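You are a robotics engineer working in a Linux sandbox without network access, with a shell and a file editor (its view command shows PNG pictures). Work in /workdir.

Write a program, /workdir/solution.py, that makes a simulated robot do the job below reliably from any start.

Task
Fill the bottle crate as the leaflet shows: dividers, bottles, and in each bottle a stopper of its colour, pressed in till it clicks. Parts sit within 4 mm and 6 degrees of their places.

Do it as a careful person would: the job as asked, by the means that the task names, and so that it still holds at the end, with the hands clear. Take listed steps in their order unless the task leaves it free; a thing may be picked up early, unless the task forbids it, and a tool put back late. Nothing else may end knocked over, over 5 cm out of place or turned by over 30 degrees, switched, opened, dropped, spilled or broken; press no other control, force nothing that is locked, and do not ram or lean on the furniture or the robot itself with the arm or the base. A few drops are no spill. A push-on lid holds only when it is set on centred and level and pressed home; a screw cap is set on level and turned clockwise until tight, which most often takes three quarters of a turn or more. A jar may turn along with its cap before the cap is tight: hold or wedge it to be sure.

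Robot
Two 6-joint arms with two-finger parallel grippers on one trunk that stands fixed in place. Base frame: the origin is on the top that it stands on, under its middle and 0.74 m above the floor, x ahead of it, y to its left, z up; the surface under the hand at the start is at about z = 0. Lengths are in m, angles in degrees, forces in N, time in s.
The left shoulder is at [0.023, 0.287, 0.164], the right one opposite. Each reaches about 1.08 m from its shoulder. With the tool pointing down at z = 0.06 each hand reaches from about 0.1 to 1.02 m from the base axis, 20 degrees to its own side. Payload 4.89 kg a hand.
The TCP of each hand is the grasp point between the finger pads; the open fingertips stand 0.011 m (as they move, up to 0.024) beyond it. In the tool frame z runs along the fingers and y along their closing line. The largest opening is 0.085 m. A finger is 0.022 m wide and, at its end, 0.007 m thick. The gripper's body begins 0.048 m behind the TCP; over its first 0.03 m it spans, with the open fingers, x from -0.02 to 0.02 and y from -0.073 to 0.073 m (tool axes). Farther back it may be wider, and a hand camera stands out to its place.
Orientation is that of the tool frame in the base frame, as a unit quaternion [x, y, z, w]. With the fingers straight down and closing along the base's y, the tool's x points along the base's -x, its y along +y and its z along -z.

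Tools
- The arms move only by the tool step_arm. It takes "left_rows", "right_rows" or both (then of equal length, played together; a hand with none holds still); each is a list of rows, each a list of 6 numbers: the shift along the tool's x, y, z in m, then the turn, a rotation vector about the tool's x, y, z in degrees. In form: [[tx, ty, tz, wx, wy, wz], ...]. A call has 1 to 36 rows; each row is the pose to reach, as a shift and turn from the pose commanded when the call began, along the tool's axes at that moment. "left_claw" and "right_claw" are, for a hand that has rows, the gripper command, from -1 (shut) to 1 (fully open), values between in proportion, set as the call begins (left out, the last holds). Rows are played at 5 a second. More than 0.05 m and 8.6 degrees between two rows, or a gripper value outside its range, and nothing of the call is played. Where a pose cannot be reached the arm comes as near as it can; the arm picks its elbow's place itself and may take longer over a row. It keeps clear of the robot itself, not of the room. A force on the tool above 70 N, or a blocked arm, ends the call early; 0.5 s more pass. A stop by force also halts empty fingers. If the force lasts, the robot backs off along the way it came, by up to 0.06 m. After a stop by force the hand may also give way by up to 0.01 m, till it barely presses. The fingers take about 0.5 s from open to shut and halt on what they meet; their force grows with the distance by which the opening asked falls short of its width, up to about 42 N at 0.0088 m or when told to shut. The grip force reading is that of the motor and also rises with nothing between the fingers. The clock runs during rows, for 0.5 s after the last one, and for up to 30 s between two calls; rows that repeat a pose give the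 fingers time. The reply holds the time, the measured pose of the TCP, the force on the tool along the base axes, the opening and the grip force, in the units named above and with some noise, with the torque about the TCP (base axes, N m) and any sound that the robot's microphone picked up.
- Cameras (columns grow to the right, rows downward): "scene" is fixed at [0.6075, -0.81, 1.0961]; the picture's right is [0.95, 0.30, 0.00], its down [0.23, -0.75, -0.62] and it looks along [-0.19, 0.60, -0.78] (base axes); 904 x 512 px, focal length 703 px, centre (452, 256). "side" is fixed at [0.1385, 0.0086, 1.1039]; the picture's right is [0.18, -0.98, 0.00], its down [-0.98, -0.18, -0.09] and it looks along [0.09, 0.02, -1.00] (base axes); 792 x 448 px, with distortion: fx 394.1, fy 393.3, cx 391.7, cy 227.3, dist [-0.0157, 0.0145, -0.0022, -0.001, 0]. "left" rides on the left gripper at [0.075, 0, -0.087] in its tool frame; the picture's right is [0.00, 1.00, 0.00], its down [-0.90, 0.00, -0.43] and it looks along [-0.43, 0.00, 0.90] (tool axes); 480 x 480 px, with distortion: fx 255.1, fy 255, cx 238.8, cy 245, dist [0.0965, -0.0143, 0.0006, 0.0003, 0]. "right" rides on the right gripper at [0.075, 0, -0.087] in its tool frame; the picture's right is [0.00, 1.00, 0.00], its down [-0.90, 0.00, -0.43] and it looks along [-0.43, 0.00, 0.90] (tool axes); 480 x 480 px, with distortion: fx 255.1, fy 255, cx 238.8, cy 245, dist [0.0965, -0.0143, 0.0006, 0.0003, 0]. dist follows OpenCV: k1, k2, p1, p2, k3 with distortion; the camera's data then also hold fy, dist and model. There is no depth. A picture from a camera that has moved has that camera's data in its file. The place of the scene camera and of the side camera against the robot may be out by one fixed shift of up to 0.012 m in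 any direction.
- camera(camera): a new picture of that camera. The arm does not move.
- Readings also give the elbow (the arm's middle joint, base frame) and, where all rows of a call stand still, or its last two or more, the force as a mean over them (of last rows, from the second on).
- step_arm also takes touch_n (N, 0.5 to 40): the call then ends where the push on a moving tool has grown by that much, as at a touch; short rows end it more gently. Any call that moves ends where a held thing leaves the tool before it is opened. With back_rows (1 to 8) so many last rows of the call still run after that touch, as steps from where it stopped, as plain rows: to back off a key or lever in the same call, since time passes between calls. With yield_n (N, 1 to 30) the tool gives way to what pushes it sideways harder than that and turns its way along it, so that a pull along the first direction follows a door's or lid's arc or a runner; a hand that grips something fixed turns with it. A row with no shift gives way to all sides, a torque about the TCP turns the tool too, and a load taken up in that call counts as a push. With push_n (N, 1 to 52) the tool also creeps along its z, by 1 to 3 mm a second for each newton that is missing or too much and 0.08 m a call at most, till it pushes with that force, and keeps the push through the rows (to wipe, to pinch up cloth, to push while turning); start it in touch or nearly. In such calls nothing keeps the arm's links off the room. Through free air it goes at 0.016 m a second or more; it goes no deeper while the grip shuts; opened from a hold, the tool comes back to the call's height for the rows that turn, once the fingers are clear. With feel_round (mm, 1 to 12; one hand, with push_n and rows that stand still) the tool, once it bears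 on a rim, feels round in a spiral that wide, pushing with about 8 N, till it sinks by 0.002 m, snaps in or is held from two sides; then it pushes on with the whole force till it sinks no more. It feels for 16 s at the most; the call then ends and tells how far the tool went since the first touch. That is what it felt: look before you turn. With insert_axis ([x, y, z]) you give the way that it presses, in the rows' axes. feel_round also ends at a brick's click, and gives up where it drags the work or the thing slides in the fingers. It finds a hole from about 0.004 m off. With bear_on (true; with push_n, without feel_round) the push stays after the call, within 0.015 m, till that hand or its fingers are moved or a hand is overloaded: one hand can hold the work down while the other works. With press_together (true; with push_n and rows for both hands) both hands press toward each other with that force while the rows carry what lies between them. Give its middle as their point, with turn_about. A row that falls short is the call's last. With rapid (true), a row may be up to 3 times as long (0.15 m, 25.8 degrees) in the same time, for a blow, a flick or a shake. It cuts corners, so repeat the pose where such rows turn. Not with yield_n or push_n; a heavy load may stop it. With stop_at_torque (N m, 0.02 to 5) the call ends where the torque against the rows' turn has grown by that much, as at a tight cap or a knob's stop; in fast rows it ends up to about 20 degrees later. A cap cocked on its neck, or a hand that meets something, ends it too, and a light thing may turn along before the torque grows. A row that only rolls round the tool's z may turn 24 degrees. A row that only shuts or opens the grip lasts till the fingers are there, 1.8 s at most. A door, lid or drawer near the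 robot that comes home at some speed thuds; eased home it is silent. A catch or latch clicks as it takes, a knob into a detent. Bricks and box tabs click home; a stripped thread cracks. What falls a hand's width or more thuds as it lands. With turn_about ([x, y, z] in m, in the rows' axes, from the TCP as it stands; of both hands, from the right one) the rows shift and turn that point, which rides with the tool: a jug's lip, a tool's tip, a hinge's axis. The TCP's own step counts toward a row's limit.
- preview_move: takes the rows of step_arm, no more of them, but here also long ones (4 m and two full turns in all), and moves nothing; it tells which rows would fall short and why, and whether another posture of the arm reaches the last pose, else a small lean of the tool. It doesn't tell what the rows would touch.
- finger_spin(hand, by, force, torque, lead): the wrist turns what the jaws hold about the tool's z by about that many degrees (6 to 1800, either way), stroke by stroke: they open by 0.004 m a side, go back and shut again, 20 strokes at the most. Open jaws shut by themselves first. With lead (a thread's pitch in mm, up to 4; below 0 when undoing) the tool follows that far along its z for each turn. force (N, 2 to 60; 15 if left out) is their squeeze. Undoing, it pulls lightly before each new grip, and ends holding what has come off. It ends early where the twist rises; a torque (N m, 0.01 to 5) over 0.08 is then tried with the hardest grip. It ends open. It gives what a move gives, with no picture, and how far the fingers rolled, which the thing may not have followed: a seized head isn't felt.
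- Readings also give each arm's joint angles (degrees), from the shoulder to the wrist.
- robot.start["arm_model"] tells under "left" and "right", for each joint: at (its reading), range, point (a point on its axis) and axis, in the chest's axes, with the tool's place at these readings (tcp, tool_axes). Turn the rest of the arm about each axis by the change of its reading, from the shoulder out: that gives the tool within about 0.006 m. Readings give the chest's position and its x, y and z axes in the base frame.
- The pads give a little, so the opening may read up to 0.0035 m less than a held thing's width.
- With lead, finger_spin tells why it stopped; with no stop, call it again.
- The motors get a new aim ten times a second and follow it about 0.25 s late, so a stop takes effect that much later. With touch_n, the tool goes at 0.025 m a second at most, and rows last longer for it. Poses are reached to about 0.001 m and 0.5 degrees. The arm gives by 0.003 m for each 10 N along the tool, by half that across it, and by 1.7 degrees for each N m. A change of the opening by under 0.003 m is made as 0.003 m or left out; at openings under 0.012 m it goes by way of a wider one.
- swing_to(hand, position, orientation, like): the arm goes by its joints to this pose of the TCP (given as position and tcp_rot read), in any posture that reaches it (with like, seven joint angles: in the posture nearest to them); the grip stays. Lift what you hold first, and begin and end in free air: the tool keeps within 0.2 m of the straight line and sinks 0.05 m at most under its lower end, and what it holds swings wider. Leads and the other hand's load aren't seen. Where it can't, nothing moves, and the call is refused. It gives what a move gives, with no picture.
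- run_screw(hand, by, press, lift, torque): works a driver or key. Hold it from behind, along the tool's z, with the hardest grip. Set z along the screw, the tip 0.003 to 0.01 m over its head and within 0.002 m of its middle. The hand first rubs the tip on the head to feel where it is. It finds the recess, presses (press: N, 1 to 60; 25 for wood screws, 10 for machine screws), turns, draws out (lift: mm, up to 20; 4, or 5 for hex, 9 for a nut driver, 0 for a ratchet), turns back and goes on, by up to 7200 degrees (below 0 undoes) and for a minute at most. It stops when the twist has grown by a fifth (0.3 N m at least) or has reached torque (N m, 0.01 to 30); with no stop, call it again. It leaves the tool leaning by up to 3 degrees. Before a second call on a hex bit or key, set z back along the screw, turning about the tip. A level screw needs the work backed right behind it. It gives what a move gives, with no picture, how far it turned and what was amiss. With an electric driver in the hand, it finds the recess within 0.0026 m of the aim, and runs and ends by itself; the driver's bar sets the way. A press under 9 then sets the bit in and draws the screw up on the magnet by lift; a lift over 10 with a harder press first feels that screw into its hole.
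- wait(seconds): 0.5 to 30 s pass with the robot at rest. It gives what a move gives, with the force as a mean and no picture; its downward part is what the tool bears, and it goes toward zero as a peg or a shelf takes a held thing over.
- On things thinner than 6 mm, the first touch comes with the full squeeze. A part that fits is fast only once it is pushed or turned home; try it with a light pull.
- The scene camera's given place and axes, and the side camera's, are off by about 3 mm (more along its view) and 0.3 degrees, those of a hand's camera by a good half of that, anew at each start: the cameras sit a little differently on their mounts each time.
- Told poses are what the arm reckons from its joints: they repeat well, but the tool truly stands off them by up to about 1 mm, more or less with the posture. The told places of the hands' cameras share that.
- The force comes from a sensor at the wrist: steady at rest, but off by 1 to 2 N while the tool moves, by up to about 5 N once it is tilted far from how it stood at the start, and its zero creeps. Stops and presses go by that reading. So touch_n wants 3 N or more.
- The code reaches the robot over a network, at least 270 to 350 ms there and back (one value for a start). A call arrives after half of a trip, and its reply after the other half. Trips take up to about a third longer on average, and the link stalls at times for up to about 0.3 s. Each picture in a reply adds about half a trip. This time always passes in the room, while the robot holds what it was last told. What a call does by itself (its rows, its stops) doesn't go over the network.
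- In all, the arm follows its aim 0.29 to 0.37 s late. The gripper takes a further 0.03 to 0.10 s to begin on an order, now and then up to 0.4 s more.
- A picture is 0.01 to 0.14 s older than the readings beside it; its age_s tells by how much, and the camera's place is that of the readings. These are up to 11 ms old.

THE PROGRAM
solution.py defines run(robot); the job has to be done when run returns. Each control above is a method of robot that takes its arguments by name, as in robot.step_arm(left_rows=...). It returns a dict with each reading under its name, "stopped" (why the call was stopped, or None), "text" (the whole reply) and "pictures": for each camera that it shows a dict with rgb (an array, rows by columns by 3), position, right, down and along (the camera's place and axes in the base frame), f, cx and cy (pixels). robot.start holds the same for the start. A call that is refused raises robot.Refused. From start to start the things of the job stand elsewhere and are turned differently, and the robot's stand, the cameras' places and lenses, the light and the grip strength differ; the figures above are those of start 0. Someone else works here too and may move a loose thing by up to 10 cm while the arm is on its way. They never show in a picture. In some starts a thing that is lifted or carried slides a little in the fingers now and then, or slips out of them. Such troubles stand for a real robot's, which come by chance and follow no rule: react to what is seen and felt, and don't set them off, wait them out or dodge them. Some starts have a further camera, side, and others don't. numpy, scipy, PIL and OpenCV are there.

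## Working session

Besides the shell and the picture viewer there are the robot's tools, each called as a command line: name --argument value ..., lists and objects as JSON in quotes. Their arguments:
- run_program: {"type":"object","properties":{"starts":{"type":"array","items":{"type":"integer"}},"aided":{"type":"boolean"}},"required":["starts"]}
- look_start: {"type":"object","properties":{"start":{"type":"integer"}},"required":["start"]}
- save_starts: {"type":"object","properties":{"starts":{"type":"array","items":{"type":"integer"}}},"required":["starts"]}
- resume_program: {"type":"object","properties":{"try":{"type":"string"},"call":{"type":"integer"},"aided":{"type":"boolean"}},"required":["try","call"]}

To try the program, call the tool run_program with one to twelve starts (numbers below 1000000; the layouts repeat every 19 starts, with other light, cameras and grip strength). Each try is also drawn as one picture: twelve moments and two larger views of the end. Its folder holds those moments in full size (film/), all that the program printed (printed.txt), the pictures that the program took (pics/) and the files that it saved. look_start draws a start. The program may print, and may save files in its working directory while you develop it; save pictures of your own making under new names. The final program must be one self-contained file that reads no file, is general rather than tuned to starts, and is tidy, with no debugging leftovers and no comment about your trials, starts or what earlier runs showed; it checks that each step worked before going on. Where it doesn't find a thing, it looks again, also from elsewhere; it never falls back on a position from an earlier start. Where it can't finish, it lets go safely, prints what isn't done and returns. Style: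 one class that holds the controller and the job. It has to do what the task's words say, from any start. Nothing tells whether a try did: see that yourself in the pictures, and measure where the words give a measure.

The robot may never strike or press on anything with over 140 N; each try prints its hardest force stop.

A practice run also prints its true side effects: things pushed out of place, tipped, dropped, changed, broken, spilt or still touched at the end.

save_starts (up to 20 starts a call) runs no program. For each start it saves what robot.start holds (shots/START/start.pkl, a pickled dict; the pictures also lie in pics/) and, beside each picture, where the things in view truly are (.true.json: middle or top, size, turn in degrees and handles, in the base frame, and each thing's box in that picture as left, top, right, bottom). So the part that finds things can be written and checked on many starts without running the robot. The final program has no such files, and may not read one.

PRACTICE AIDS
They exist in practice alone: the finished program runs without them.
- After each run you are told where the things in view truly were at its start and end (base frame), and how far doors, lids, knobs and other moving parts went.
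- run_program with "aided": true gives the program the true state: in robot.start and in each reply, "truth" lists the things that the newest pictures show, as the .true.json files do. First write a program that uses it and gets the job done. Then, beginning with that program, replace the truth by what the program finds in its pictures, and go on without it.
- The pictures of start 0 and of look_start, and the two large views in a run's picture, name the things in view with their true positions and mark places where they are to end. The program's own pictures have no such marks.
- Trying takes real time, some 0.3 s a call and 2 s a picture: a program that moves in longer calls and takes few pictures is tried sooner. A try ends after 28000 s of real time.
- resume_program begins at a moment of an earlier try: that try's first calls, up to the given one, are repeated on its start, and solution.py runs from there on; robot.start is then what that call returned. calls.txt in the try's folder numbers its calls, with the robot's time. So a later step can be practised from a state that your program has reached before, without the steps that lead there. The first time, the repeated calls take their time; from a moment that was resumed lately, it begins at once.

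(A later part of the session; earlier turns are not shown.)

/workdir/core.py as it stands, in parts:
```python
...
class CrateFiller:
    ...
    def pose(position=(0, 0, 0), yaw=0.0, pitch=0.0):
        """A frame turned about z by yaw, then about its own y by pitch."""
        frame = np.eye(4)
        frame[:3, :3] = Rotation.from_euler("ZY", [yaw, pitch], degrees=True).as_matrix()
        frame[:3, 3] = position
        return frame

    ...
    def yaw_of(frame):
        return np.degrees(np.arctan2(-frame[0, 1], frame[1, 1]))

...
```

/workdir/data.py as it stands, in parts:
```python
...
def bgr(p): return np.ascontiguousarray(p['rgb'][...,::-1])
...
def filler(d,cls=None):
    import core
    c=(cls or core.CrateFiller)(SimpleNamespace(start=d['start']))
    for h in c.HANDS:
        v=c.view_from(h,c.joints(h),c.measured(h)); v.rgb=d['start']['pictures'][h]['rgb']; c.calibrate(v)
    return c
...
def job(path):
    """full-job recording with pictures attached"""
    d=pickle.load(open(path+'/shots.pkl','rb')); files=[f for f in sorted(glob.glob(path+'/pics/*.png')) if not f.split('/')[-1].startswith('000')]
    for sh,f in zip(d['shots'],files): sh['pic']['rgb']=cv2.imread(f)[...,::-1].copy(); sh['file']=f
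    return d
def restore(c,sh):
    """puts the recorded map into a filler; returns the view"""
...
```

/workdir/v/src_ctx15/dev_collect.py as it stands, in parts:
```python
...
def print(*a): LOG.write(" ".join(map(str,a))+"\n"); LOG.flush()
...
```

run_program --starts '[125,126,127,128,129]'

```text
start 125: the program ran to its end; ended at 736 s after 336 calls; force stops 0; side effects: none; picture: runs/063_start125/film.png
truly, at the start (base frame, m): slotted divider middle [0.565, -0.188, 0.044], turned -12.0 degrees; slotted divider middle [0.554, -0.243, 0.044], turned -12.0 degrees; cream liqueur bottle middle [0.446, 0.284, 0.075], turned 38.0 degrees; cream liqueur bottle middle [0.513, 0.066, 0.075], turned 7.0 degrees; red liqueur bottle middle [0.143, 0.134, 0.075], turned 86.0 degrees; red liqueur bottle middle [0.359, 0.197, 0.075], turned 36.0 degrees; green liqueur bottle middle [0.255, 0.25, 0.075], turned -46.0 degrees; green liqueur bottle middle [0.381, 0.383, 0.075], turned 115.0 degrees; cream stopper middle [0.203, -0.07, 0.015], turned 29.0 degrees; cream stopper middle [0.444, -0.207, 0.015], turned 24.0 degrees; red stopper middle [0.182, -0.162, 0.015], turned -48.0 degrees; red stopper middle [0.49, -0.417, 0.015], turned -81.0 degrees; green stopper middle [0.189, -0.337, 0.015], turned -101.0 degrees; green stopper middle [0.554, -0.364, 0.015], turned -123.0 degrees; leaflet middle [0.673, 0.106, 0.133], turned -91.0 degrees; divider rack middle [0.56, -0.215, 0.013], turned -12.0 degrees
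truly, at the end (base frame, m): slotted divider middle [0.359, 0.022, 0.04], turned 0.0 degrees; slotted divider middle [0.36, -0.041, 0.04], turned 0.0 degrees; cream liqueur bottle middle [0.329, 0.052, 0.083], turned 28.0 degrees; cream liqueur bottle middle [0.392, 0.053, 0.083], turned 9.0 degrees; red liqueur bottle middle [0.392, -0.011, 0.083], turned 19.0 degrees; red liqueur bottle middle [0.33, -0.011, 0.083], turned 25.0 degrees; green liqueur bottle middle [0.39, -0.073, 0.083], turned -84.0 degrees; green liqueur bottle middle [0.33, -0.072, 0.083], turned 106.0 degrees; cream stopper middle [0.392, 0.053, 0.159], turned 18.0 degrees; cream stopper middle [0.329, 0.052, 0.159], turned 68.0 degrees; red stopper middle [0.33, -0.011, 0.159], turned -34.0 degrees; red stopper middle [0.392, -0.011, 0.159], turned -36.0 degrees; green stopper middle [0.33, -0.072, 0.159], turned -127.0 degrees; green stopper middle [0.39, -0.073, 0.159], turned -76.0 degrees; bottle crate middle [0.36, -0.01, 0.035], turned -90.0 degrees
The crate is filled.

start 126: the program ran to its end; ended at 681 s after 325 calls; force stops 0; side effects: none; picture: runs/063_start126/film.png
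truly, at the start (base frame, m): slotted divider middle [0.505, -0.197, 0.044], turned 0.0 degrees; slotted divider middle [0.505, -0.253, 0.044], turned 0.0 degrees; cream liqueur bottle middle [0.197, 0.047, 0.075], turned 99.0 degrees; cream liqueur bottle middle [0.498, 0.161, 0.075], turned 148.0 degrees; red liqueur bottle middle [0.374, 0.245, 0.075], turned -8.0 degrees; red liqueur bottle middle [0.524, -0.124, 0.075], turned -141.0 degrees; green liqueur bottle middle [0.386, 0.38, 0.075], turned -18.0 degrees; green liqueur bottle middle [0.32, 0.159, 0.075], turned 117.0 degrees; cream stopper middle [0.215, -0.035, 0.015], turned -14.0 degrees; cream stopper middle [0.649, -0.242, 0.015], turned 12.0 degrees; red stopper middle [0.121, -0.158, 0.015], turned 54.0 degrees; red stopper middle [0.55, -0.318, 0.015], turned 14.0 degrees; green stopper middle [0.225, -0.12, 0.015], turned 41.0 degrees; green stopper middle [0.147, -0.338, 0.015], turned 33.0 degrees; divider rack middle [0.505, -0.225, 0.013], turned 0.0 degrees; leaflet middle [0.668, 0.14, 0.133], turned -88.0 degrees
truly, at the end (base frame, m): slotted divider middle [0.359, -0.042, 0.04], turned 0.0 degrees; slotted divider middle [0.36, 0.02, 0.04], turned 0.0 degrees; cream liqueur bottle middle [0.39, 0.051, 0.083], turned 121.0 degrees; cream liqueur bottle middle [0.33, 0.051, 0.083], turned 129.0 degrees; red liqueur bottle middle [0.327, -0.012, 0.083], turned -45.0 degrees; red liqueur bottle middle [0.391, -0.011, 0.083], turned -127.0 degrees; green liqueur bottle middle [0.328, -0.073, 0.083], turned -87.0 degrees; green liqueur bottle middle [0.392, -0.072, 0.083], turned 120.0 degrees; cream stopper middle [0.39, 0.051, 0.159], turned -7.0 degrees; cream stopper middle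 [0.33, 0.051, 0.159], turned 19.0 degrees; red stopper middle [0.391, -0.011, 0.159], turned 89.0 degrees; red stopper middle [0.327, -0.012, 0.159], turned -14.0 degrees; green stopper middle [0.392, -0.072, 0.159], turned 69.0 degrees; green stopper middle [0.328, -0.073, 0.159], turned 100.0 degrees; bottle crate middle [0.359, -0.011, 0.035], turned -90.0 degrees
The crate is filled.

start 127: the program ran to its end; ended at 752 s after 348 calls; force stops 0; side effects: none; picture: runs/063_start127/film.png
truly, at the start (base frame, m): slotted divider middle [0.565, -0.182, 0.044], turned 8.0 degrees; slotted divider middle [0.573, -0.238, 0.044], turned 8.0 degrees; cream liqueur bottle middle [0.19, 0.062, 0.075], turned -122.0 degrees; cream liqueur bottle middle [0.127, 0.176, 0.075], turned -72.0 degrees; red liqueur bottle middle [0.246, 0.343, 0.075], turned 44.0 degrees; red liqueur bottle middle [0.497, 0.219, 0.075], turned -93.0 degrees; green liqueur bottle middle [0.403, 0.143, 0.075], turned -31.0 degrees; green liqueur bottle middle [0.486, 0.428, 0.075], turned -68.0 degrees; cream stopper middle [0.443, -0.418, 0.015], turned -138.0 degrees; cream stopper middle [0.222, -0.07, 0.015], turned 164.0 degrees; red stopper middle [0.474, -0.286, 0.015], turned -111.0 degrees; red stopper middle [0.264, -0.177, 0.013], turned -110.0 degrees; green stopper middle [0.116, -0.127, 0.015], turned 145.0 degrees; green stopper middle [0.393, -0.165, 0.015], turned 152.0 degrees; leaflet middle [0.655, 0.116, 0.133], turned -92.0 degrees; divider rack middle [0.569, -0.21, 0.013], turned 8.0 degrees
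truly, at the end (base frame, m): slotted divider middle [0.357, 0.02, 0.04], turned 0.0 degrees; slotted divider middle [0.356, -0.042, 0.04], turned 0.0 degrees; cream liqueur bottle middle [0.388, 0.05, 0.083], turned -133.0 degrees; cream liqueur bottle middle [0.326, 0.051, 0.083], turned -89.0 degrees; red liqueur bottle middle [0.328, -0.013, 0.083], turned 20.0 degrees; red liqueur bottle middle [0.389, -0.013, 0.083], turned -75.0 degrees; green liqueur bottle middle [0.388, -0.074, 0.083], turned -41.0 degrees; green liqueur bottle middle [0.326, -0.072, 0.083], turned -148.0 degrees; cream stopper middle [0.388, 0.05, 0.159], turned -81.0 degrees; cream stopper middle [0.326, 0.051, 0.159], turned 165.0 degrees; red stopper middle [0.389, -0.013, 0.159], turned -14.0 degrees; red stopper middle [0.328, -0.013, 0.159], turned -116.0 degrees; green stopper middle [0.388, -0.074, 0.159], turned 151.0 degrees; green stopper middle [0.326, -0.072, 0.159], turned 148.0 degrees; bottle crate middle [0.357, -0.011, 0.035], turned -90.0 degrees
The crate is filled.

start 128: the program ran to its end; ended at 753 s after 351 calls; force stops 0; side effects: none; picture: runs/063_start128/film.png
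truly, at the start (base frame, m): slotted divider middle [0.505, -0.247, 0.044], turned 0.0 degrees; slotted divider middle [0.505, -0.303, 0.044], turned 0.0 degrees; cream liqueur bottle middle [0.217, -0.04, 0.075], turned 138.0 degrees; cream liqueur bottle middle [0.46, 0.14, 0.075], turned -40.0 degrees; red liqueur bottle middle [0.338, 0.164, 0.075], turned 61.0 degrees; red liqueur bottle middle [0.454, 0.253, 0.075], turned 121.0 degrees; green liqueur bottle middle [0.476, -0.016, 0.075], turned 12.0 degrees; green liqueur bottle middle [0.158, 0.139, 0.075], turned -25.0 degrees; cream stopper middle [0.129, -0.304, 0.015], turned 121.0 degrees; cream stopper middle [0.478, -0.407, 0.015], turned -107.0 degrees; red stopper middle [0.396, -0.211, 0.015], turned -136.0 degrees; red stopper middle [0.403, -0.357, 0.015], turned 160.0 degrees; green stopper middle [0.722, -0.227, 0.015], turned -13.0 degrees; green stopper middle [0.202, -0.223, 0.015], turned 91.0 degrees; leaflet middle [0.644, 0.025, 0.133], turned -91.0 degrees; divider rack middle [0.505, -0.275, 0.013], turned 0.0 degrees
truly, at the end (base frame, m): slotted divider middle [0.359, -0.092, 0.04], turned 0.0 degrees; slotted divider middle [0.358, -0.029, 0.04], turned 0.0 degrees; cream liqueur bottle middle [0.389, 0.001, 0.083], turned 131.0 degrees; cream liqueur bottle middle [0.328, 0.003, 0.083], turned -48.0 degrees; red liqueur bottle middle [0.391, -0.061, 0.083], turned 83.0 degrees; red liqueur bottle middle [0.328, -0.061, 0.083], turned 109.0 degrees; green liqueur bottle middle [0.389, -0.121, 0.083], turned 11.0 degrees; green liqueur bottle middle [0.328, -0.123, 0.083], turned -68.0 degrees; cream stopper middle [0.328, 0.003, 0.159], turned -162.0 degrees; cream stopper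 middle [0.389, 0.001, 0.159], turned -63.0 degrees; red stopper middle [0.328, -0.061, 0.159], turned -161.0 degrees; red stopper middle [0.391, -0.061, 0.159], turned -147.0 degrees; green stopper middle [0.328, -0.123, 0.159], turned -13.0 degrees; green stopper middle [0.389, -0.121, 0.159], turned 101.0 degrees; bottle crate middle [0.358, -0.06, 0.035], turned -90.0 degrees; leaflet middle [0.644, 0.025, 0.133], turned -91.0 degrees
The crate is filled.

start 129: the program ran to its end; ended at 713 s after 339 calls; force stops 0; side effects: none; picture: runs/063_start129/film.png
truly, at the start (base frame, m): slotted divider middle [0.594, -0.219, 0.044], turned -11.0 degrees; slotted divider middle [0.584, -0.274, 0.044], turned -11.0 degrees; cream liqueur bottle middle [0.24, -0.007, 0.075], turned 159.0 degrees; cream liqueur bottle middle [0.232, 0.269, 0.075], turned -163.0 degrees; red liqueur bottle middle [0.366, 0.175, 0.075], turned 2.0 degrees; red liqueur bottle middle [0.452, 0.21, 0.075], turned -156.0 degrees; green liqueur bottle middle [0.423, 0.046, 0.075], turned -169.0 degrees; green liqueur bottle middle [0.192, -0.095, 0.075], turned 15.0 degrees; cream stopper middle [0.468, -0.479, 0.015], turned 121.0 degrees; cream stopper middle [0.482, -0.269, 0.015], turned -97.0 degrees; red stopper middle [0.419, -0.337, 0.015], turned 52.0 degrees; red stopper middle [0.226, -0.209, 0.015], turned 162.0 degrees; green stopper middle [0.494, -0.077, 0.015], turned -69.0 degrees; green stopper middle [0.163, -0.341, 0.015], turned -140.0 degrees; leaflet middle [0.636, 0.071, 0.133], turned -88.0 degrees; divider rack middle [0.589, -0.246, 0.013], turned -11.0 degrees
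truly, at the end (base frame, m): slotted divider middle [0.36, -0.14, 0.04], turned 0.0 degrees; slotted divider middle [0.361, -0.078, 0.04], turned 0.0 degrees; cream liqueur bottle middle [0.393, -0.047, 0.083], turned 143.0 degrees; cream liqueur bottle middle [0.331, -0.047, 0.083], turned 164.0 degrees; red liqueur bottle middle [0.392, -0.111, 0.083], turned 13.0 degrees; red liqueur bottle middle [0.331, -0.108, 0.083], turned -164.0 degrees; green liqueur bottle middle [0.33, -0.17, 0.083], turned 170.0 degrees; green liqueur bottle middle [0.391, -0.171, 0.083], turned -13.0 degrees; cream stopper middle [0.331, -0.047, 0.159], turned -178.0 degrees; cream stopper middle [0.393, -0.047, 0.159], turned -61.0 degrees; red stopper middle [0.392, -0.111, 0.159], turned 98.0 degrees; red stopper middle [0.331, -0.108, 0.159], turned -126.0 degrees; green stopper middle [0.391, -0.171, 0.159], turned -45.0 degrees; green stopper middle [0.33, -0.17, 0.159], turned -144.0 degrees; bottle crate middle [0.36, -0.109, 0.035], turned -90.0 degrees
The crate is filled.
```

```bash
cd /workdir && cat src/dev_drop_tail.py src/dev_onwood_tail.py; cat sumup; for r in 045_start86 049_start89 049_start103; do tail -c 900 runs/$r/solution.py | tail -5 | cut -c1-160; echo ---; done
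```

```text
class Drop(Real):
    ODDS=dict(divider=1,bottle=.5,stopper=.5); due=None; armed=False
    def complete(s,seat):
        if not hasattr(s,'rng'): s.rng=np.random.default_rng(int(s.robot.start['pictures']['left']['rgb'].sum()))
        s.armed=s.rng.uniform()<s.ODDS[seat.kind]; ok=super().complete(seat)
        if not ok: s.withdraw()
        return ok or not any(s.held.values())
    def play(s,hand,poses,opening=None,**k):
        if s.held[hand] and s.armed and not k:
            if s.due is None: s.due=int(s.rng.integers(2,14))
            if s.due<len(poses):
                n,s.due,s.armed=s.due,None,False; L=s.held[hand]
                if n: super().play(hand,poses[:n])
                print('DROP',L.thing.kind,r3((s.aim[hand]@L.grip)[:3,3]))
                super().play(hand,poses[n:n+1],L.hold.width+.008); return super().play(hand,[s.aim[hand]]*3,0)
            s.due-=len(poses)
        return super().play(hand,poses,opening,**k)
CLS=Drop
class OnWood(Real):
    """each stopper is once let fall over the block or the rack"""
    armed=False
    def complete(s,seat):
        if not hasattr(s,'rng'): s.rng=np.random.default_rng(int(s.robot.start['pictures']['left']['rgb'].sum()))
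        s.armed=seat.kind=='stopper'; ok=super().complete(seat)
        if not ok: s.withdraw()
        return ok or not any(s.held.values())
    def insert(s,hand,seat):
        if not s.armed: return super().insert(hand,seat)
        s.armed=False; L=s.held[hand]; W=s.known('block')+s.known('rack'); w=W[s.rng.integers(len(W))]; size=getattr(s,w.kind.upper())
        at=w.pose@s.pose((*(s.rng.uniform(-.3,.3,2)*size[:2]),size[2]+s.rng.uniform(.01,.05)))
        o=s.carry(hand,[s.target(at,0.01)])
        if o is None: return
        print('DROP stopper on',w.kind,r3((s.aim[hand]@L.grip)[:3,3]))
        s.play(hand,[s.aim[hand]],L.hold.width+.008); s.play(hand,[s.aim[hand]]*3,0)
CLS=OnWood
#!/bin/bash
# usage: ./sumup RUN
for d in $(ls -d runs/$1_start* | sort -V); do f=$d/log.txt; [ -f $f ] || f=$d/printed.txt
echo "== ${d#runs/} snaps $(grep -c 'heard: snap' $f) thuds $(grep -c -i 'thud' $f) leant $(grep -c leant $f) puts $(grep -c put_down $f) $(grep -E '^END' $f) $(grep -E 'filled|Not done' $f | cut -c1-90)"
grep -E "Trying|CRASH|withdrawn" $f | sed 's/Trying again: /   /' | cut -c1-130 | uniq -c; done
        print(f"  measure_load {L.thing.kind} {view.shares} change {r3(s.offset(b,L.grip)*[1e3,1e3,1e3,1,1,1],1)}",s.err(L.thing)); return r
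    def calibrate(s,view):
        super().calibrate(view); print('  calibrate',view.hand,'%.2f'%s.mount_trust[view.hand],r3(s.offset(s.told_mount[view.hand],s.mount[view.hand])*[1e3,1e3,
CLS=Real
def run(robot): return drive(robot,CLS)
---
        o=s.carry(hand,[s.target(at,0.01)])
        if o is None: return
        print('DROP stopper on',w.kind,r3((s.aim[hand]@L.grip)[:3,3]))
        s.play(hand,[s.aim[hand]],L.hold.width+.008); s.play(hand,[s.aim[hand]]*3,0)
CLS=OnWood
---
        o=s.carry(hand,[s.target(at,0.01)])
        if o is None: return
        print('DROP stopper on',w.kind,r3((s.aim[hand]@L.grip)[:3,3]))
        s.play(hand,[s.aim[hand]],L.hold.width+.008); s.play(hand,[s.aim[hand]]*3,0)
CLS=OnWood
---
```

```bash
cd /workdir && ./mk real onwood && tail -3 solution.py | cut -c1-100
```

```text
        print('DROP stopper on',w.kind,r3((s.aim[hand]@L.grip)[:3,3]))
        s.play(hand,[s.aim[hand]],L.hold.width+.008); s.play(hand,[s.aim[hand]]*3,0)
CLS=OnWood
```

run_program --starts '[89,71,72]' --aided true

```text
start 89: the program ran to its end; ended at 1126 s after 530 calls; force stops 0; side effects: none; picture: runs/064_start89/film.png
truly, at the start (base frame, m): slotted divider middle [0.565, -0.182, 0.044], turned 8.0 degrees; slotted divider middle [0.573, -0.238, 0.044], turned 8.0 degrees; cream liqueur bottle middle [0.19, 0.062, 0.075], turned -122.0 degrees; cream liqueur bottle middle [0.127, 0.176, 0.075], turned -72.0 degrees; red liqueur bottle middle [0.246, 0.343, 0.075], turned 44.0 degrees; red liqueur bottle middle [0.497, 0.219, 0.075], turned -93.0 degrees; green liqueur bottle middle [0.403, 0.143, 0.075], turned -31.0 degrees; green liqueur bottle middle [0.486, 0.428, 0.075], turned -68.0 degrees; cream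 stopper middle [0.443, -0.418, 0.015], turned -138.0 degrees; cream stopper middle [0.222, -0.07, 0.015], turned 164.0 degrees; red stopper middle [0.474, -0.286, 0.015], turned -111.0 degrees; red stopper middle [0.264, -0.177, 0.013], turned -110.0 degrees; green stopper middle [0.116, -0.127, 0.015], turned 145.0 degrees; green stopper middle [0.393, -0.165, 0.015], turned 152.0 degrees; leaflet middle [0.655, 0.116, 0.133], turned -92.0 degrees; divider rack middle [0.569, -0.21, 0.013], turned 8.0 degrees
truly, at the end (base frame, m): slotted divider middle [0.357, 0.02, 0.04], turned 0.0 degrees; slotted divider middle [0.358, -0.042, 0.04], turned 1.0 degrees; cream liqueur bottle middle [0.389, 0.05, 0.083], turned -133.0 degrees; cream liqueur bottle middle [0.327, 0.049, 0.083], turned -102.0 degrees; red liqueur bottle middle [0.326, -0.013, 0.083], turned 13.0 degrees; red liqueur bottle middle [0.388, -0.01, 0.083], turned -70.0 degrees; green liqueur bottle middle [0.389, -0.073, 0.083], turned -50.0 degrees; green liqueur bottle middle [0.327, -0.075, 0.083], turned -163.0 degrees; cream stopper middle [0.327, 0.049, 0.159], turned -140.0 degrees; cream stopper middle [0.389, 0.05, 0.159], turned -158.0 degrees; red stopper middle [0.388, -0.01, 0.159], turned -122.0 degrees; red stopper middle [0.326, -0.013, 0.159], turned 158.0 degrees; green stopper middle [0.327, -0.075, 0.159], turned 12.0 degrees; green stopper middle [0.389, -0.073, 0.159], turned -152.0 degrees; bottle crate middle [0.358, -0.011, 0.035], turned -90.0 degrees

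start 71: the program ran to its end; ended at 1382 s after 617 calls; force stops 0; side effects: none; picture: runs/064_start71/film.png
truly, at the start (base frame, m): slotted divider middle [0.505, -0.247, 0.044], turned 0.0 degrees; slotted divider middle [0.505, -0.303, 0.044], turned 0.0 degrees; cream liqueur bottle middle [0.217, -0.04, 0.075], turned 138.0 degrees; cream liqueur bottle middle [0.46, 0.14, 0.075], turned -40.0 degrees; red liqueur bottle middle [0.338, 0.164, 0.075], turned 61.0 degrees; red liqueur bottle middle [0.454, 0.253, 0.075], turned 121.0 degrees; green liqueur bottle middle [0.476, -0.016, 0.075], turned 12.0 degrees; green liqueur bottle middle [0.158, 0.139, 0.075], turned -25.0 degrees; cream stopper middle [0.129, -0.304, 0.015], turned 121.0 degrees; cream stopper middle [0.478, -0.407, 0.015], turned -107.0 degrees; red stopper middle [0.396, -0.211, 0.015], turned -136.0 degrees; red stopper middle [0.403, -0.357, 0.015], turned 160.0 degrees; green stopper middle [0.722, -0.227, 0.015], turned -13.0 degrees; green stopper middle [0.202, -0.223, 0.015], turned 91.0 degrees; leaflet middle [0.644, 0.025, 0.133], turned -91.0 degrees; bottle crate middle [0.36, -0.06, 0.035], turned -90.0 degrees
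truly, at the end (base frame, m): slotted divider middle [0.36, -0.091, 0.04], turned 1.0 degrees; slotted divider middle [0.36, -0.029, 0.04], turned 0.0 degrees; cream liqueur bottle middle [0.39, 0.002, 0.083], turned 122.0 degrees; cream liqueur bottle middle [0.33, 0.002, 0.083], turned -37.0 degrees; red liqueur bottle middle [0.39, -0.06, 0.083], turned 6.0 degrees; red liqueur bottle middle [0.329, -0.059, 0.083], turned 93.0 degrees; green liqueur bottle middle [0.391, -0.12, 0.083], turned 7.0 degrees; green liqueur bottle middle [0.328, -0.123, 0.083], turned -57.0 degrees; cream stopper middle [0.39, 0.002, 0.159], turned -161.0 degrees; cream stopper middle [0.341, -0.334, 0.021], turned -135.0 degrees; red stopper middle [0.39, -0.06, 0.159], turned -159.0 degrees; red stopper middle [0.329, -0.059, 0.159], turned 71.0 degrees; green stopper middle [0.391, -0.12, 0.159], turned 57.0 degrees; green stopper middle [0.328, -0.123, 0.159], turned -43.0 degrees; bottle crate middle [0.359, -0.06, 0.035], turned -90.0 degrees; leaflet middle [0.644, 0.025, 0.133], turned -91.0 degrees

start 72: the program ran to its end; ended at 1370 s after 588 calls; force stops 0; side effects: none; picture: runs/064_start72/film.png
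truly, at the start (base frame, m): slotted divider middle [0.594, -0.219, 0.044], turned -11.0 degrees; slotted divider middle [0.584, -0.274, 0.044], turned -11.0 degrees; cream liqueur bottle middle [0.24, -0.008, 0.075], turned 159.0 degrees; cream liqueur bottle middle [0.232, 0.269, 0.075], turned -163.0 degrees; red liqueur bottle middle [0.366, 0.175, 0.075], turned 2.0 degrees; red liqueur bottle middle [0.452, 0.209, 0.075], turned -156.0 degrees; green liqueur bottle middle [0.423, 0.046, 0.075], turned -169.0 degrees; green liqueur bottle middle [0.192, -0.095, 0.075], turned 15.0 degrees; cream stopper middle [0.468, -0.479, 0.015], turned 121.0 degrees; cream stopper middle [0.482, -0.269, 0.015], turned -97.0 degrees; red stopper middle [0.419, -0.337, 0.015], turned 52.0 degrees; red stopper middle [0.225, -0.209, 0.015], turned 162.0 degrees; green stopper middle [0.494, -0.077, 0.015], turned -69.0 degrees; green stopper middle [0.163, -0.341, 0.015], turned -140.0 degrees; leaflet middle [0.636, 0.071, 0.133], turned -88.0 degrees; divider rack middle [0.589, -0.246, 0.013], turned -11.0 degrees
truly, at the end (base frame, m): slotted divider middle [0.359, -0.142, 0.04], turned 0.0 degrees; slotted divider middle [0.359, -0.08, 0.04], turned 0.0 degrees; cream liqueur bottle middle [0.387, -0.05, 0.083], turned 137.0 degrees; cream liqueur bottle middle [0.325, -0.049, 0.083], turned 177.0 degrees; red liqueur bottle middle [0.387, -0.111, 0.083], turned -54.0 degrees; red liqueur bottle middle [0.325, -0.112, 0.083], turned -175.0 degrees; green liqueur bottle middle [0.325, -0.173, 0.083], turned -180.0 degrees; green liqueur bottle middle [0.387, -0.172, 0.083], turned -10.0 degrees; cream stopper middle [0.325, -0.049, 0.159], turned -175.0 degrees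; cream stopper middle [0.387, -0.05, 0.159], turned -83.0 degrees; red stopper middle [0.387, -0.111, 0.159], turned 84.0 degrees; red stopper middle [0.325, -0.112, 0.159], turned 159.0 degrees; green stopper middle [0.387, -0.172, 0.159], turned -111.0 degrees; green stopper middle [0.78, -0.155, 0.013], turned 77.0 degrees
```

```bash
cd /workdir && ./sumup 064; cat story; grep -n "RESULT.*False" runs/064_start7[12]/log.txt
```

```text
== 064_start71 snaps 5 thuds 0 leant 0 puts 4 END t 1381.7 cpu 209 The crate is filled.
      2    the stopper slipped out of the fingers.
     12    the fingers did not close on the stopper.
      4    the stopper slipped out of the fingers.
== 064_start72 snaps 5 thuds 0 leant 0 puts 0 END t 1369.8 cpu 317 The crate is filled.
      3    the stopper slipped out of the fingers.
     12    no stopper can be reached.
== 064_start89 snaps 6 thuds 1 leant 0 puts 1 END t 1126.0 cpu 129 The crate is filled.
      3    the stopper slipped out of the fingers.
      1    the stopper does not show where it should be.
      3    the stopper slipped out of the fingers.
      1    the stopper does not show where it should be.
      1    the stopper is not in its seat.
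#!/bin/bash
# ./story RUNDIR [regex on STEP] : short account of troubled steps
awk -v pat="$2" '/^STEP/{buf=$2" "$3": "; t=0; on=($0~pat)} 
/^DROP/{buf=buf" DROP"$3$4$5; t=1} /^Trying/{s=$0; sub(/Trying again: (the )?/,"",s); if(s!~/slipped/||!d) buf=buf" !"s; t=1} /^  pick/{buf=buf" P"substr($2,1,1) ($3==k?"":substr($3,1,1)) $7} /^  put_down/{buf=buf" put"} /^  insert/{buf=buf" ins"} /^  press/{buf=buf" press"} /^  drag/{buf=buf" DRAG"}
/^RESULT/{if(t&&on) print buf" => "$NF; t=0} /^STEP/{} /^END|^CRASH|^Not done/{print}' $1/log.txt | sed -e 's/ out of the fingers//g' -e 's/ where it should be//g' -e 's/above its seat/above/g' -e 's/ on their way to the [a-z]*//g' | cut -c1-${3:-420}
runs/064_start71/log.txt:467:RESULT stopper cream [-0.062, -0.031] False
runs/064_start72/log.txt:621:RESULT stopper green [0.062, -0.031] False
```

```bash
cd /workdir && f=runs/064_start71/log.txt; awk '/^STEP stopper cream \[-0.062, -0.031/{p=1} p' $f | head -60 | cut -c1-190 | grep -v "^    #.* n[0-9]* {} "; echo ......; sed -n 425,467p $f | grep -E "pick|measure|Trying| w 0.0[0-4]" | cut -c1-190 | tail -12
```

```text
STEP stopper cream [-0.062, -0.031] cpu 41
    #217 t480.7 r n27 {'right_claw': 0.08} [0.4293, -0.2613, 0.0795] e [0.9, 0.6, 0.6, -0.1, 0.1, -0.1] F [-0.5, -0.7, 0.1] T [0.11, -0.08, -0.02] w 0.046 
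  pick right stopper [0.43, -0.262] lean 0 cost 2.52
    #218 picture 36 right
  measure stopper#653 True share 0.78 moved [0.0, -0.0, 0.0] err [0.2, -0.3, -0.0] tilt 180.0/180
    #220 t487.4 r n8 {'touch_n': 5} [0.4332, -0.2641, 0.0247] e [0.6, 0.8, 0.4, -0.1, 0.2, 0.1] F [-0.7, -0.7, -0.4] T [0.09, -0.09, 0.0] w 0.046 
    #221 t489.2 r n3 {'right_claw': -1.0} [0.4331, -0.2641, 0.0248] e [0.7, 0.8, 0.3, -0.1, 0.2, 0.1] F [-0.7, -0.7, 0.1] T [0.08, -0.07, -0.01] w 0.0297 
  put_down
    #225 picture 37 right
  measure_load stopper [0.69, 0.68, 0.71, 0.26] change [0.7, -0.8, 1.5, 0.0, 0.3, 0.0] err [1.0, -0.6, -2.1] tilt 179.5/180
    #227 t501.6 r n16 {'touch_n': 4} [0.4785, -0.5189, 0.0248] e [0.8, 0.2, -4.2, -0.0, 0.1, -0.1] F [-0.2, -0.7, 0.5] T [0.09, -0.03, 0.0] w 0.0297 stopped in row 16 (right) TOUCH's line, a
    #228 t503.4 r n3 {'right_claw': -0.14} [0.4784, -0.5188, 0.0248] e [0.1, 0.0, 0.0, 0.0, 0.0, -0.0] F [-0.2, -0.7, 0.1] T [0.1, -0.02, -0.01] w 0.0361 
    #229 t505.1 r n3 {'right_claw': 0.08} [0.4784, -0.5188, 0.0247] e [0.1, 0.0, 0.1, 0.0, 0.0, -0.0] F [-0.5, -0.7, 0.2] T [0.1, -0.07, -0.01] w 0.046 
    #231 picture 38 right
  measure stopper#653 True share 0.81 moved [-1.7, 1.4, 0.0] notruth
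    #233 t519.9 r n8 {'right_claw': 0.08} [0.46, -0.4873, 0.0744] e [-0.1, 0.0, -0.5, 0.1, -0.1, -0.1] F [-1.9, -1.0, -0.2] T [0.08, -0.24, 0.14] w 0.046 
  pick right stopper [0.478, -0.519] lean 30 cost 3.51
    #234 picture 39 right
  measure stopper#653 True share 0.79 moved [0.3, -0.3, 0.0] notruth
    #236 t526.0 r n8 {'touch_n': 5} [0.4739, -0.5121, 0.0266] e [-0.0, -0.1, -0.4, 0.1, -0.0, -0.2] F [-2.0, -1.5, 0.2] T [0.16, -0.18, 0.16] w 0.046 
    #237 t527.8 r n3 {'right_claw': -1.0} [0.4738, -0.512, 0.0266] e [0.1, -0.2, -0.5, 0.1, -0.0, -0.2] F [-2.4, -1.3, 0.2] T [0.12, -0.26, 0.19] w 0.0297 
  put_down
    #241 picture 40 right
  measure_load stopper [0.72, 0.76, 0.76, 0.25] change [2.2, -0.7, 1.0, -0.1, -0.3, 0.0] err [1.0, 2.0, -1.4] tilt 89.9/90
    #243 t543.0 r n16 {'touch_n': 4} [0.4816, -0.5176, 0.0236] e [3.3, -0.2, -1.9, -0.1, 0.1, -0.1] F [1.3, -3.6, -0.6] T [0.37, -0.06, 0.43] w 0.0297 stopped in row 16 (right) TOUCH's line,
    #244 t544.8 r n3 {'right_claw': -0.14} [0.4816, -0.5176, 0.0235] e [-0.1, -0.0, 0.1, 0.0, 0.0, -0.0] F [0.9, -3.8, -1.2] T [0.37, -0.07, 0.43] w 0.0361 
    #245 t546.7 r n3 {'right_claw': 0.08} [0.4816, -0.5176, 0.0235] e [-0.1, -0.0, 0.1, 0.0, 0.0, -0.0] F [1.0, -3.6, -1.2] T [0.35, -0.05, 0.42] w 0.046 
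    #247 picture 41 right
  measure stopper#653 True share 0.86 moved [0.1, 2.3, 0.0] err [0.9, 1.8, 0.0] tilt 90.0/90
    #251 t562.7 r n28 {'right_claw': 0.08} [0.505, -0.4806, 0.0865] e [-0.6, -0.7, 0.0, 0.0, -0.0, -0.1] F [-3.0, 1.7, 0.0] T [-0.19, -0.27, 0.26] w 0.046 
    #252 t565.2 r n7 {'right_claw': 0.08} [0.5327, -0.4672, 0.0652] e [-0.5, -0.5, 0.6, -0.3, 0.1, -0.0] F [-3.4, 1.4, 0.8] T [-0.08, -0.33, 0.31] w 0.046 
  pick right stopper [0.48, -0.518] lean 45 cost 2.79
    #253 picture 42 right
  measure stopper#653 True share 0.84 moved [0.8, -0.9, 0.0] err [0.6, -1.1, 0.0] tilt 90.0/90
    #255 t571.4 r n8 {'touch_n': 5} [0.5035, -0.4961, 0.0267] e [-0.3, 0.6, 0.3, -0.1, 0.1, -0.3] F [-3.3, 1.6, 0.2] T [-0.16, -0.27, 0.31] w 0.046 
    #256 t573.2 r n3 {'right_claw': -1.0} [0.5035, -0.496, 0.0268] e [-0.3, 0.6, 0.2, -0.1, 0.1, -0.3] F [-3.2, 1.7, 0.5] T [-0.15, -0.28, 0.32] w 0.0297 
DROP stopper on block [0.345, -0.34, 0.057]
    #260 t582.3 r n1 {'right_claw': -0.11} [0.3537, -0.3478, 0.0916] e [-0.6, -0.5, -0.0, -0.4, -0.3, 0.1] F [0.2, 0.2, -0.6] T [0.05, 0.06, -0.02] w 0.038 
    #261 t584.2 r n3 {'right_claw': -1.0} [0.3537, -0.3478, 0.0916] e [-0.6, -0.5, -0.0, -0.4, -0.3, 0.1] F [-0.2, 0.2, -0.6] T [0.06, 0.01, -0.03] w 0.0 
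Trying again: the stopper slipped out of the fingers.
    #262 t586.0 r n3 {'right_claw': -0.67} [0.3537, -0.3478, 0.0915] e [-0.5, -0.5, 0.0, -0.4, -0.3, 0.1] F [0.0, 0.2, -0.8] T [0.06, 0.05, -0.03] w 0.014 
    #265 t596.8 r n22 {'right_claw': 1.0} [0.4609, -0.4496, 0.3698] e [-0.9, 0.4, -0.1, -0.0, 0.0, 0.2] F [-1.4, 0.3, 0.3] T [-0.04, -0.18, -0.05] w 0.0851 
    #266 picture 43 right
      new cream stopper#857 [0.344, -0.337]  err [1.1, -3.2, 14.0] tilt 0.0/0 
......
    #357 t788.9 l n2 {} [0.3417, -0.3409, 0.0979] e [0.3, -0.0, -0.3, -0.1, -0.1, -0.3] F [-0.3, -0.7, 0.1] T [0.09, -0.01, 0.02] w 0.046 
    #358 t791.5 l n8 {'touch_n': 5} [0.342, -0.3409, 0.0591] e [0.5, -0.3, 0.0, -0.1, -0.1, -0.3] F [-0.1, -0.2, -0.1] T [0.03, -0.01, 0.02] w 0.046 
Trying again: the fingers did not close on the stopper.
    #360 t795.7 l n3 {'left_claw': -0.67} [0.3416, -0.3405, 0.0602] e [0.2, 0.2, -1.1, 0.0, 0.0, 0.1] F [-0.2, -0.3, 3.1] T [0.08, -0.03, 0.02] w 0.0145 
    #361 t797.5 l n4 {} [0.3416, -0.3402, 0.114] e [-0.1, 0.2, 0.1, 0.0, 0.0, 0.1] F [-0.5, -1.0, -0.6] T [0.15, -0.05, -0.01] w 0.0145 
    #364 t803.6 l n17 {} [0.1154, 0.0548, 0.5453] e [0.3, 0.6, 0.1, 0.0, 0.2, 0.3] F [-0.1, -0.7, 0.1] T [0.12, 0.01, 0.02] w 0.0145 
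    #366 t807.0 r n10 {'right_claw': 0.08} [0.36, -0.3373, 0.1118] e [0.1, 0.6, -0.1, -0.1, 0.3, 0.2] F [-1.4, -0.4, 0.3] T [0.07, -0.18, -0.02] w 0.0465 
  pick right stopper [0.342, -0.341] lean 15 cost 0.90
  measure stopper#857 True share 0.72 moved [0.8, 0.0, 0.0] err [-0.4, 0.2, 14.0] tilt 0.0/0
    #368 t810.7 r n2 {} [0.3564, -0.3316, 0.0963] e [-0.5, 0.1, -0.7, -0.2, 0.3, -0.1] F [-1.2, 0.8, 0.6] T [-0.1, -0.19, 0.0] w 0.0465 
    #369 t813.3 r n8 {'touch_n': 5} [0.3452, -0.3333, 0.0587] e [0.2, 0.1, -0.1, -0.2, 0.3, -0.1] F [-1.4, 0.9, 0.3] T [-0.09, -0.19, 0.01] w 0.0465 
Trying again: the fingers did not close on the stopper.
```

```bash
cd /workdir && f=runs/064_start72/log.txt; awk '/^STEP stopper green \[0.062, -0.031/{p=1} p' $f | grep -E "DROP|new|gone|Trying|pick|drag|measure" | cut -c1-150 | head -24
```

```text
  pick left stopper [0.161, -0.341] lean 30 cost 1.60
  measure stopper#75 True share 0.83 moved [1.1, -0.5, -0.0] err [-2.6, -1.0, 0.0] tilt 0.0/0
DROP stopper on rack [0.597, -0.259, 0.082]
Trying again: the stopper slipped out of the fingers.
      new green stopper#1167 [0.765, -0.147]  err [-3.6, 0.6, 0.5] tilt 62.0/62 
Trying again: no stopper can be reached.
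      new green stopper#1181 [0.768, -0.149]  err [-1.2, -0.8, 0.5] tilt 62.0/62 
Trying again: no stopper can be reached.
      new green stopper#1236 [0.768, -0.149]  err [-0.8, -1.6, 0.5] tilt 62.0/62 
Trying again: no stopper can be reached.
      new green stopper#1358 [0.767, -0.149]  err [-1.9, -0.9, 0.5] tilt 62.0/62 
Trying again: no stopper can be reached.
      new green stopper#1476 [0.761, -0.153]  err [-4.0, -1.8, 2.0] tilt 90.0/62 
Trying again: no stopper can be reached.
      new green stopper#1605 [0.766, -0.15]  err [-2.8, -1.8, 0.5] tilt 62.0/62 
Trying again: no stopper can be reached.
      new green stopper#1725 [0.764, -0.148]  err [-4.4, 0.3, 0.5] tilt 62.0/62 
Trying again: no stopper can be reached.
      new green stopper#1785 [0.764, -0.146]  err [-5.3, 0.7, 0.5] tilt 62.0/62 
Trying again: no stopper can be reached.
      new green stopper#1897 [0.765, -0.148]  err [-3.0, 0.2, 0.5] tilt 62.0/62 
Trying again: no stopper can be reached.
      new green stopper#2021 [0.767, -0.147]  err [-2.6, -0.1, 0.5] tilt 62.0/62 
Trying again: no stopper can be reached.
```

```bash
cd /workdir && cat src/40_survey.py; cat > t_far.py <<'E'
from data import *
d=job('runs/064_start72'); c=filler(d)
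k=[i for i,sh in enumerate(d['shots']) if any(t[0]=='stopper' and t[2][0,3]>0.74 for t in sh['things'])]
print(k[:5],c.walls); sh=d['shots'][k[0]]; v=restore(c,sh)
for x in c.things: print(x.kind,x.colour,x.pose[:3,3].round(3),round(c.yaw_of(x.pose)))
cv2.imwrite('v/a.png',np.hstack([bgr(d['shots'][i]['pic']) for i in (k[0]-1,k[0])]))
E
OMP_NUM_THREADS=1 python3 t_far.py | grep -v bottle
```

```text
    # ------------------------------------------------------------------ looking round

    def new_thing(self, kind, colour):
        """An entry for the map. While a part of its sort is missing, it may have come to rest anyhow."""
        fallen = (kind, colour) in self.fallen and len(self.known(kind, colour)) < 2
        return SimpleNamespace(serial=next(self.serial), kind=kind, colour=colour, pose=None,
                               quality=0, clues=[], misses=0, measured=False, fallen=fallen,
                               askew=fallen and kind != "stopper", packed=False, home=False,
                               straightened=False, slot_trust=0 if fallen else self.PLAIN_SLOT)

    def forget(self, thing):
        """Drops a thing from the map; the table round its last place wants a new look."""
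        self.things = [other for other in self.things if other is not thing]
        self.unseen = np.maximum(self.unseen, self.surroundings(thing))

    def surroundings(self, thing):
        distance = np.linalg.norm(self.cells[..., :2] - self.middle_of(thing)[:2], axis=-1)
        return 4 * np.exp(-(distance / 0.15) ** 2)

    @staticmethod
    def vague(thing):
        """One view does not tell the pose of a thing that lies askew."""
        return thing.askew and not thing.measured and len(thing.clues) < 3

    def known(self, kind, colour=None):
        return [thing for thing in self.things
                if thing.kind == kind and colour in (None, thing.colour) and not self.vague(thing)]

    def loads(self):
        return [load.thing for load in self.held.values() if load]

    def follow_crate(self):
        """Keeps the crate's x axis pointing as before; if it has been moved, so have its contents."""
        for crate in sorted(self.known("crate"), key=lambda thing: thing.quality)[-1:]:
            if crate.pose[:3, 0] @ self.crate_frame[:3, 0] < 0:
                crate.pose = crate.pose @ self.pose(yaw=180)
            change = self.offset(self.crate_frame, crate.pose)
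            if np.linalg.norm(change[:2]) + abs(change[5]) / 600 > 0.007:
                for thing in self.things:
                    if thing.packed:
                        thing.pose = crate.pose @ np.linalg.solve(self.crate_frame, thing.pose)
            elif not crate.measured:
                continue
            self.crate_frame = crate.pose

    def coverage(self, view):
        """How well a view shows each cell of the table, from 0 to 1."""
        tall = self.shapes_of(t for t in self.things if t.kind in ("bottle", "crate", "leaflet"))
        shown = self.sample(view.free & ~self.paint(view, tall), self.project(view, self.cells))
        sideways = np.linalg.norm(self.cells[..., :2] - view.lens[:2, 3], axis=-1)
        return shown * np.clip((0.55 - sideways) / 0.25, 0, 1)

    def chart(self, view):
        """Notes where the table's top shows. Walls may stand right behind its far and left edges."""
        pixels = self.project(view, self.cells)
        near = np.linalg.norm(self.cells[..., :2] - view.lens[:2, 3], axis=-1) < 0.55
        shown = self.sample(view.free, pixels) * near
        self.table_votes += [shown * self.sample(view.maps["table"], pixels), shown]
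        top = self.table_votes[0] > 0.6 * self.table_votes[1] + 0.1
        xs, ys = self.cells[top.sum(axis=1) >= 8, 0, 0], self.cells[0, top.sum(axis=0) >= 8, 1]
        if len(xs) and len(ys):
            self.table_edges = np.array([(xs.min(), ys.min()), (xs.max(), ys.max())]) + [[-0.03], [0.03]]
            self.walls = np.maximum(self.walls, self.table_edges[1] - 0.02)
        rays = self.rays[view.hand] @ view.lens[:3, :3].T
        ground = view.lens[:2, 3] - view.lens[2, 3] * rays[..., :2] / np.minimum(rays[..., 2:], -0.01)
        view.over_table = np.all((ground > self.table_edges[0]) & (ground < self.table_edges[1]), axis=2)

    def look(self, hand):
        """Takes a picture and brings the map up to date with it."""
        picture = self.robot.camera(camera=hand)["pictures"][hand]
        tool = self.lens_pose(picture) @ np.linalg.inv(self.told_mount[hand])
        view = self.view_from(hand, self.joints(hand), tool)
        view.rgb = picture["rgb"]
        if self.opening(hand) > self.FULL_OPENING - 0.001 and self.mount_trust[hand] < 0.85:
            self.calibrate(view)
        if self.held[hand]:
            self.held[hand].thing.pose = tool @ self.held[hand].grip
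        self.study(view)
        self.unseen *= 1 - 0.8 * self.coverage(view)
        return view

    def viewpoints(self):
        """Poses high over the table, each with the cells that it would show."""
        options = []
        for hand in self.HANDS:
            if self.held[hand]:
                continue
            poses = np.array([self.tool_pose((x, y, 0.37), yaw, 20) for x in (0.2, 0.33, 0.46, 0.59)
                              for y in np.arange(-0.6, 0.7, 0.15) for yaw in (-70, 0, 70)])
            costs = self.rate(hand, poses[:, None])
            for pose, cost in zip(poses[np.isfinite(costs)], costs[np.isfinite(costs)]):
                shows = self.coverage(self.view_from(hand, self.joints_for(hand, pose)[0], pose))
                options.append(self.option(hand, pose[None], 0, self.FULL_OPENING, effort=cost, shows=shows))
        return options

    def explore(self, found, rest=np.inf):
        """Looks where least has been seen, until found() holds and no view adds more than rest (m^2)."""
        options = []
        for count in range(16):
            if count % 4 == 0:
                options = self.viewpoints()
            vague = list(filter(self.vague, self.things))
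            wanted = self.unseen + sum(map(self.surroundings, vague))
            wanted *= self.room_at(self.cells, vague) > 0
            wanted *= np.where(np.all(self.cells[..., :2] < self.walls, axis=-1), 1, 0.3)
            for option in options:
                option.cost = -np.sum(wanted * option.shows) * 0.02 ** 2 / (1 + 0.3 * option.effort)
            if found() and -min((o.cost for o in options), default=0) < rest:
                break
            taken = self.go_to_best(options)
            if taken is None:
                break
            options = [option for option in options if option is not taken]
            self.unseen *= 1 - 0.5 * taken.shows
            self.look(taken.hand)
            for thing in vague:
                thing.misses += 1
                if thing.misses > 4 and thing in self.things and self.vague(thing):
                    self.things.remove(thing)
        return found()

    def need(self, kind, colour=None, fits=lambda thing: True):
        """The known things of a kind. If there is none, the table is searched; if that is in vain,
        the low wooden things, for which it may have been mistaken, are mapped anew."""
        def matches():
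            return [t for t in self.known(kind, colour) if fits(t)]

        if not matches():
            self.unseen = np.maximum(self.unseen, 0.5)
            self.fallen |= {(kind, colour)} & set(self.PARTS)
            if not self.explore(matches):
                for thing in self.known("block") + self.known("rack"):
                    self.forget(thing)
                self.explore(matches, rest=0.025)
        if not matches():
            raise RuntimeError(f"no {colour + ' ' if colour else ''}{kind} can be seen")
        return matches()

    def survey(self):
        """Maps the table. The shoulders are low enough to knock a bottle over, so they do not swing
        forward until all bottles have been seen."""
        ranges = {hand: self.joint_range[hand].copy() for hand in self.HANDS}
        for hand in self.HANDS:
            pan = self.posture(hand)[0]
            self.joint_range[hand][:, 0] = pan - 4, pan + 4 if pan < -30 else ranges[hand][1, 0]
        try:
            for hand in self.HANDS:
                pan, roll = self.posture(hand)[[0, 5]]
                postures = [(pan, lift, 80 - lift, 60, 90, turn) for lift in (-12, -20) for turn in (0, roll)]
                self.go_to_best([self.option(hand, pose[None], rank)
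                                 for rank, pose in enumerate(self.skeleton(hand, postures)[0])])
                self.look(hand)
            self.explore(lambda: len(self.known("bottle")) >= 6)
        finally:
            self.joint_range = ranges
        self.explore(self.all_found, rest=0.025)
        self.surveyed = True

    def all_found(self):
        return (bool(self.known("crate") and self.known("leaflet"))
                and all(len(self.known(*part)) >= 2 for part in self.PARTS))
[] [0.67211417 0.534     ]Traceback (most recent call last):
  File "/workdir/t_far.py", line 4, in <module>
    print(k[:5],c.walls); sh=d['shots'][k[0]]; v=restore(c,sh)
                                        ~^^^
IndexError: list index out of range
```

View /workdir/v/a.png

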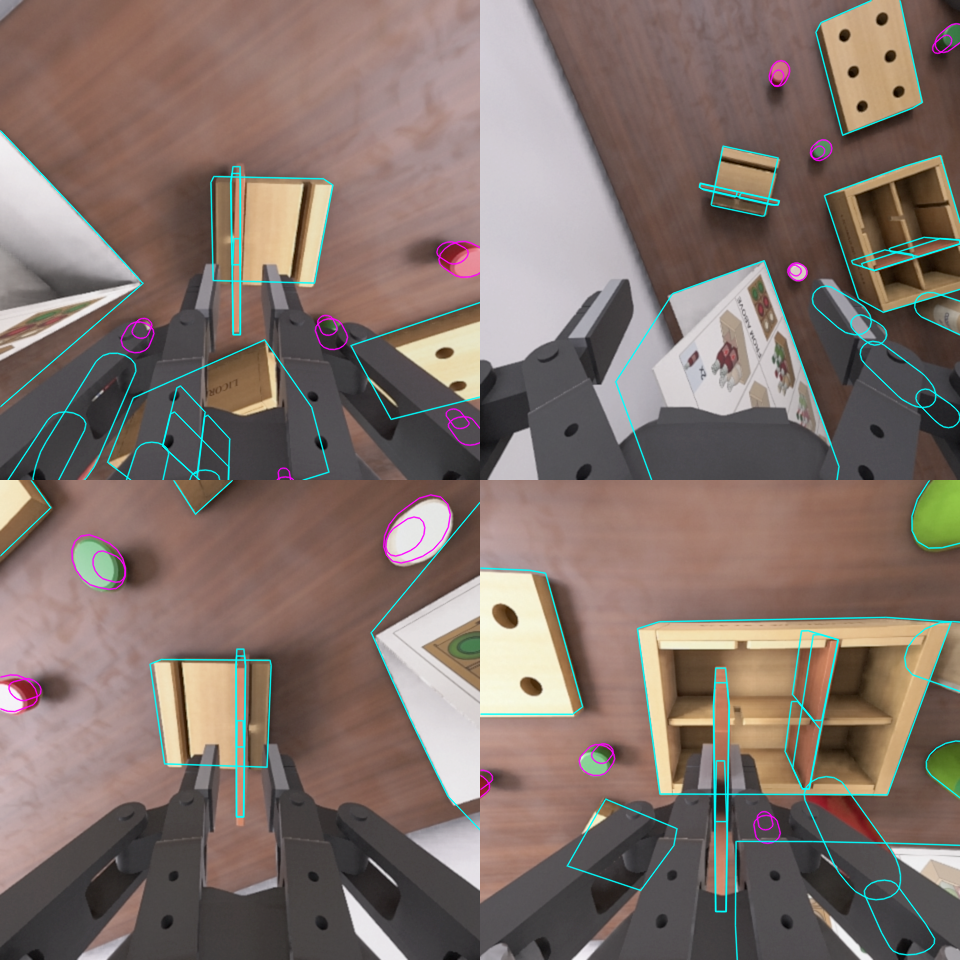

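```bash
cd /workdir && cat > t_far.py <<'E'
from data import *
d=job('runs/064_start72'); c=filler(d)
k=[i for i,sh in enumerate(d['shots']) if any(t['name'].endswith('stopper') and t['centre'][0]>0.74 for t in sh['truth'] or [])]
print(k[:5])
for sh in d['shots'][:k[0]+1]:
    if not sh['held']: v=restore(c,sh)
print(c.walls,c.table_edges)
for x in c.things: print(x.kind,x.colour,x.pose[:3,3].round(3),round(c.yaw_of(x.pose)))
cv2.imwrite('v/a.png',np.hstack([bgr(d['shots'][i]['pic']) for i in k[:2]]))
E
OMP_NUM_THREADS=1 python3 t_far.py | grep -v "bottle\|divider"
```

```text
[54, 55, 56, 57, 58]
[0.79  0.534] [[-0.03 -0.77]
 [ 0.79  0.55]]
crate None [ 0.355 -0.111 -0.   ] -90
rack None [ 0.586 -0.245  0.   ] 80
stopper cream [ 0.384 -0.049  0.144] 180
stopper cream [ 0.322 -0.048  0.144] 150
leaflet None [0.632 0.069 0.   ] -88
block None [ 0.313 -0.385  0.   ] 90
stopper red [ 0.387 -0.109  0.144] 104
stopper red [ 0.325 -0.111  0.144] -15
stopper green [ 0.388 -0.17   0.144] -135
```

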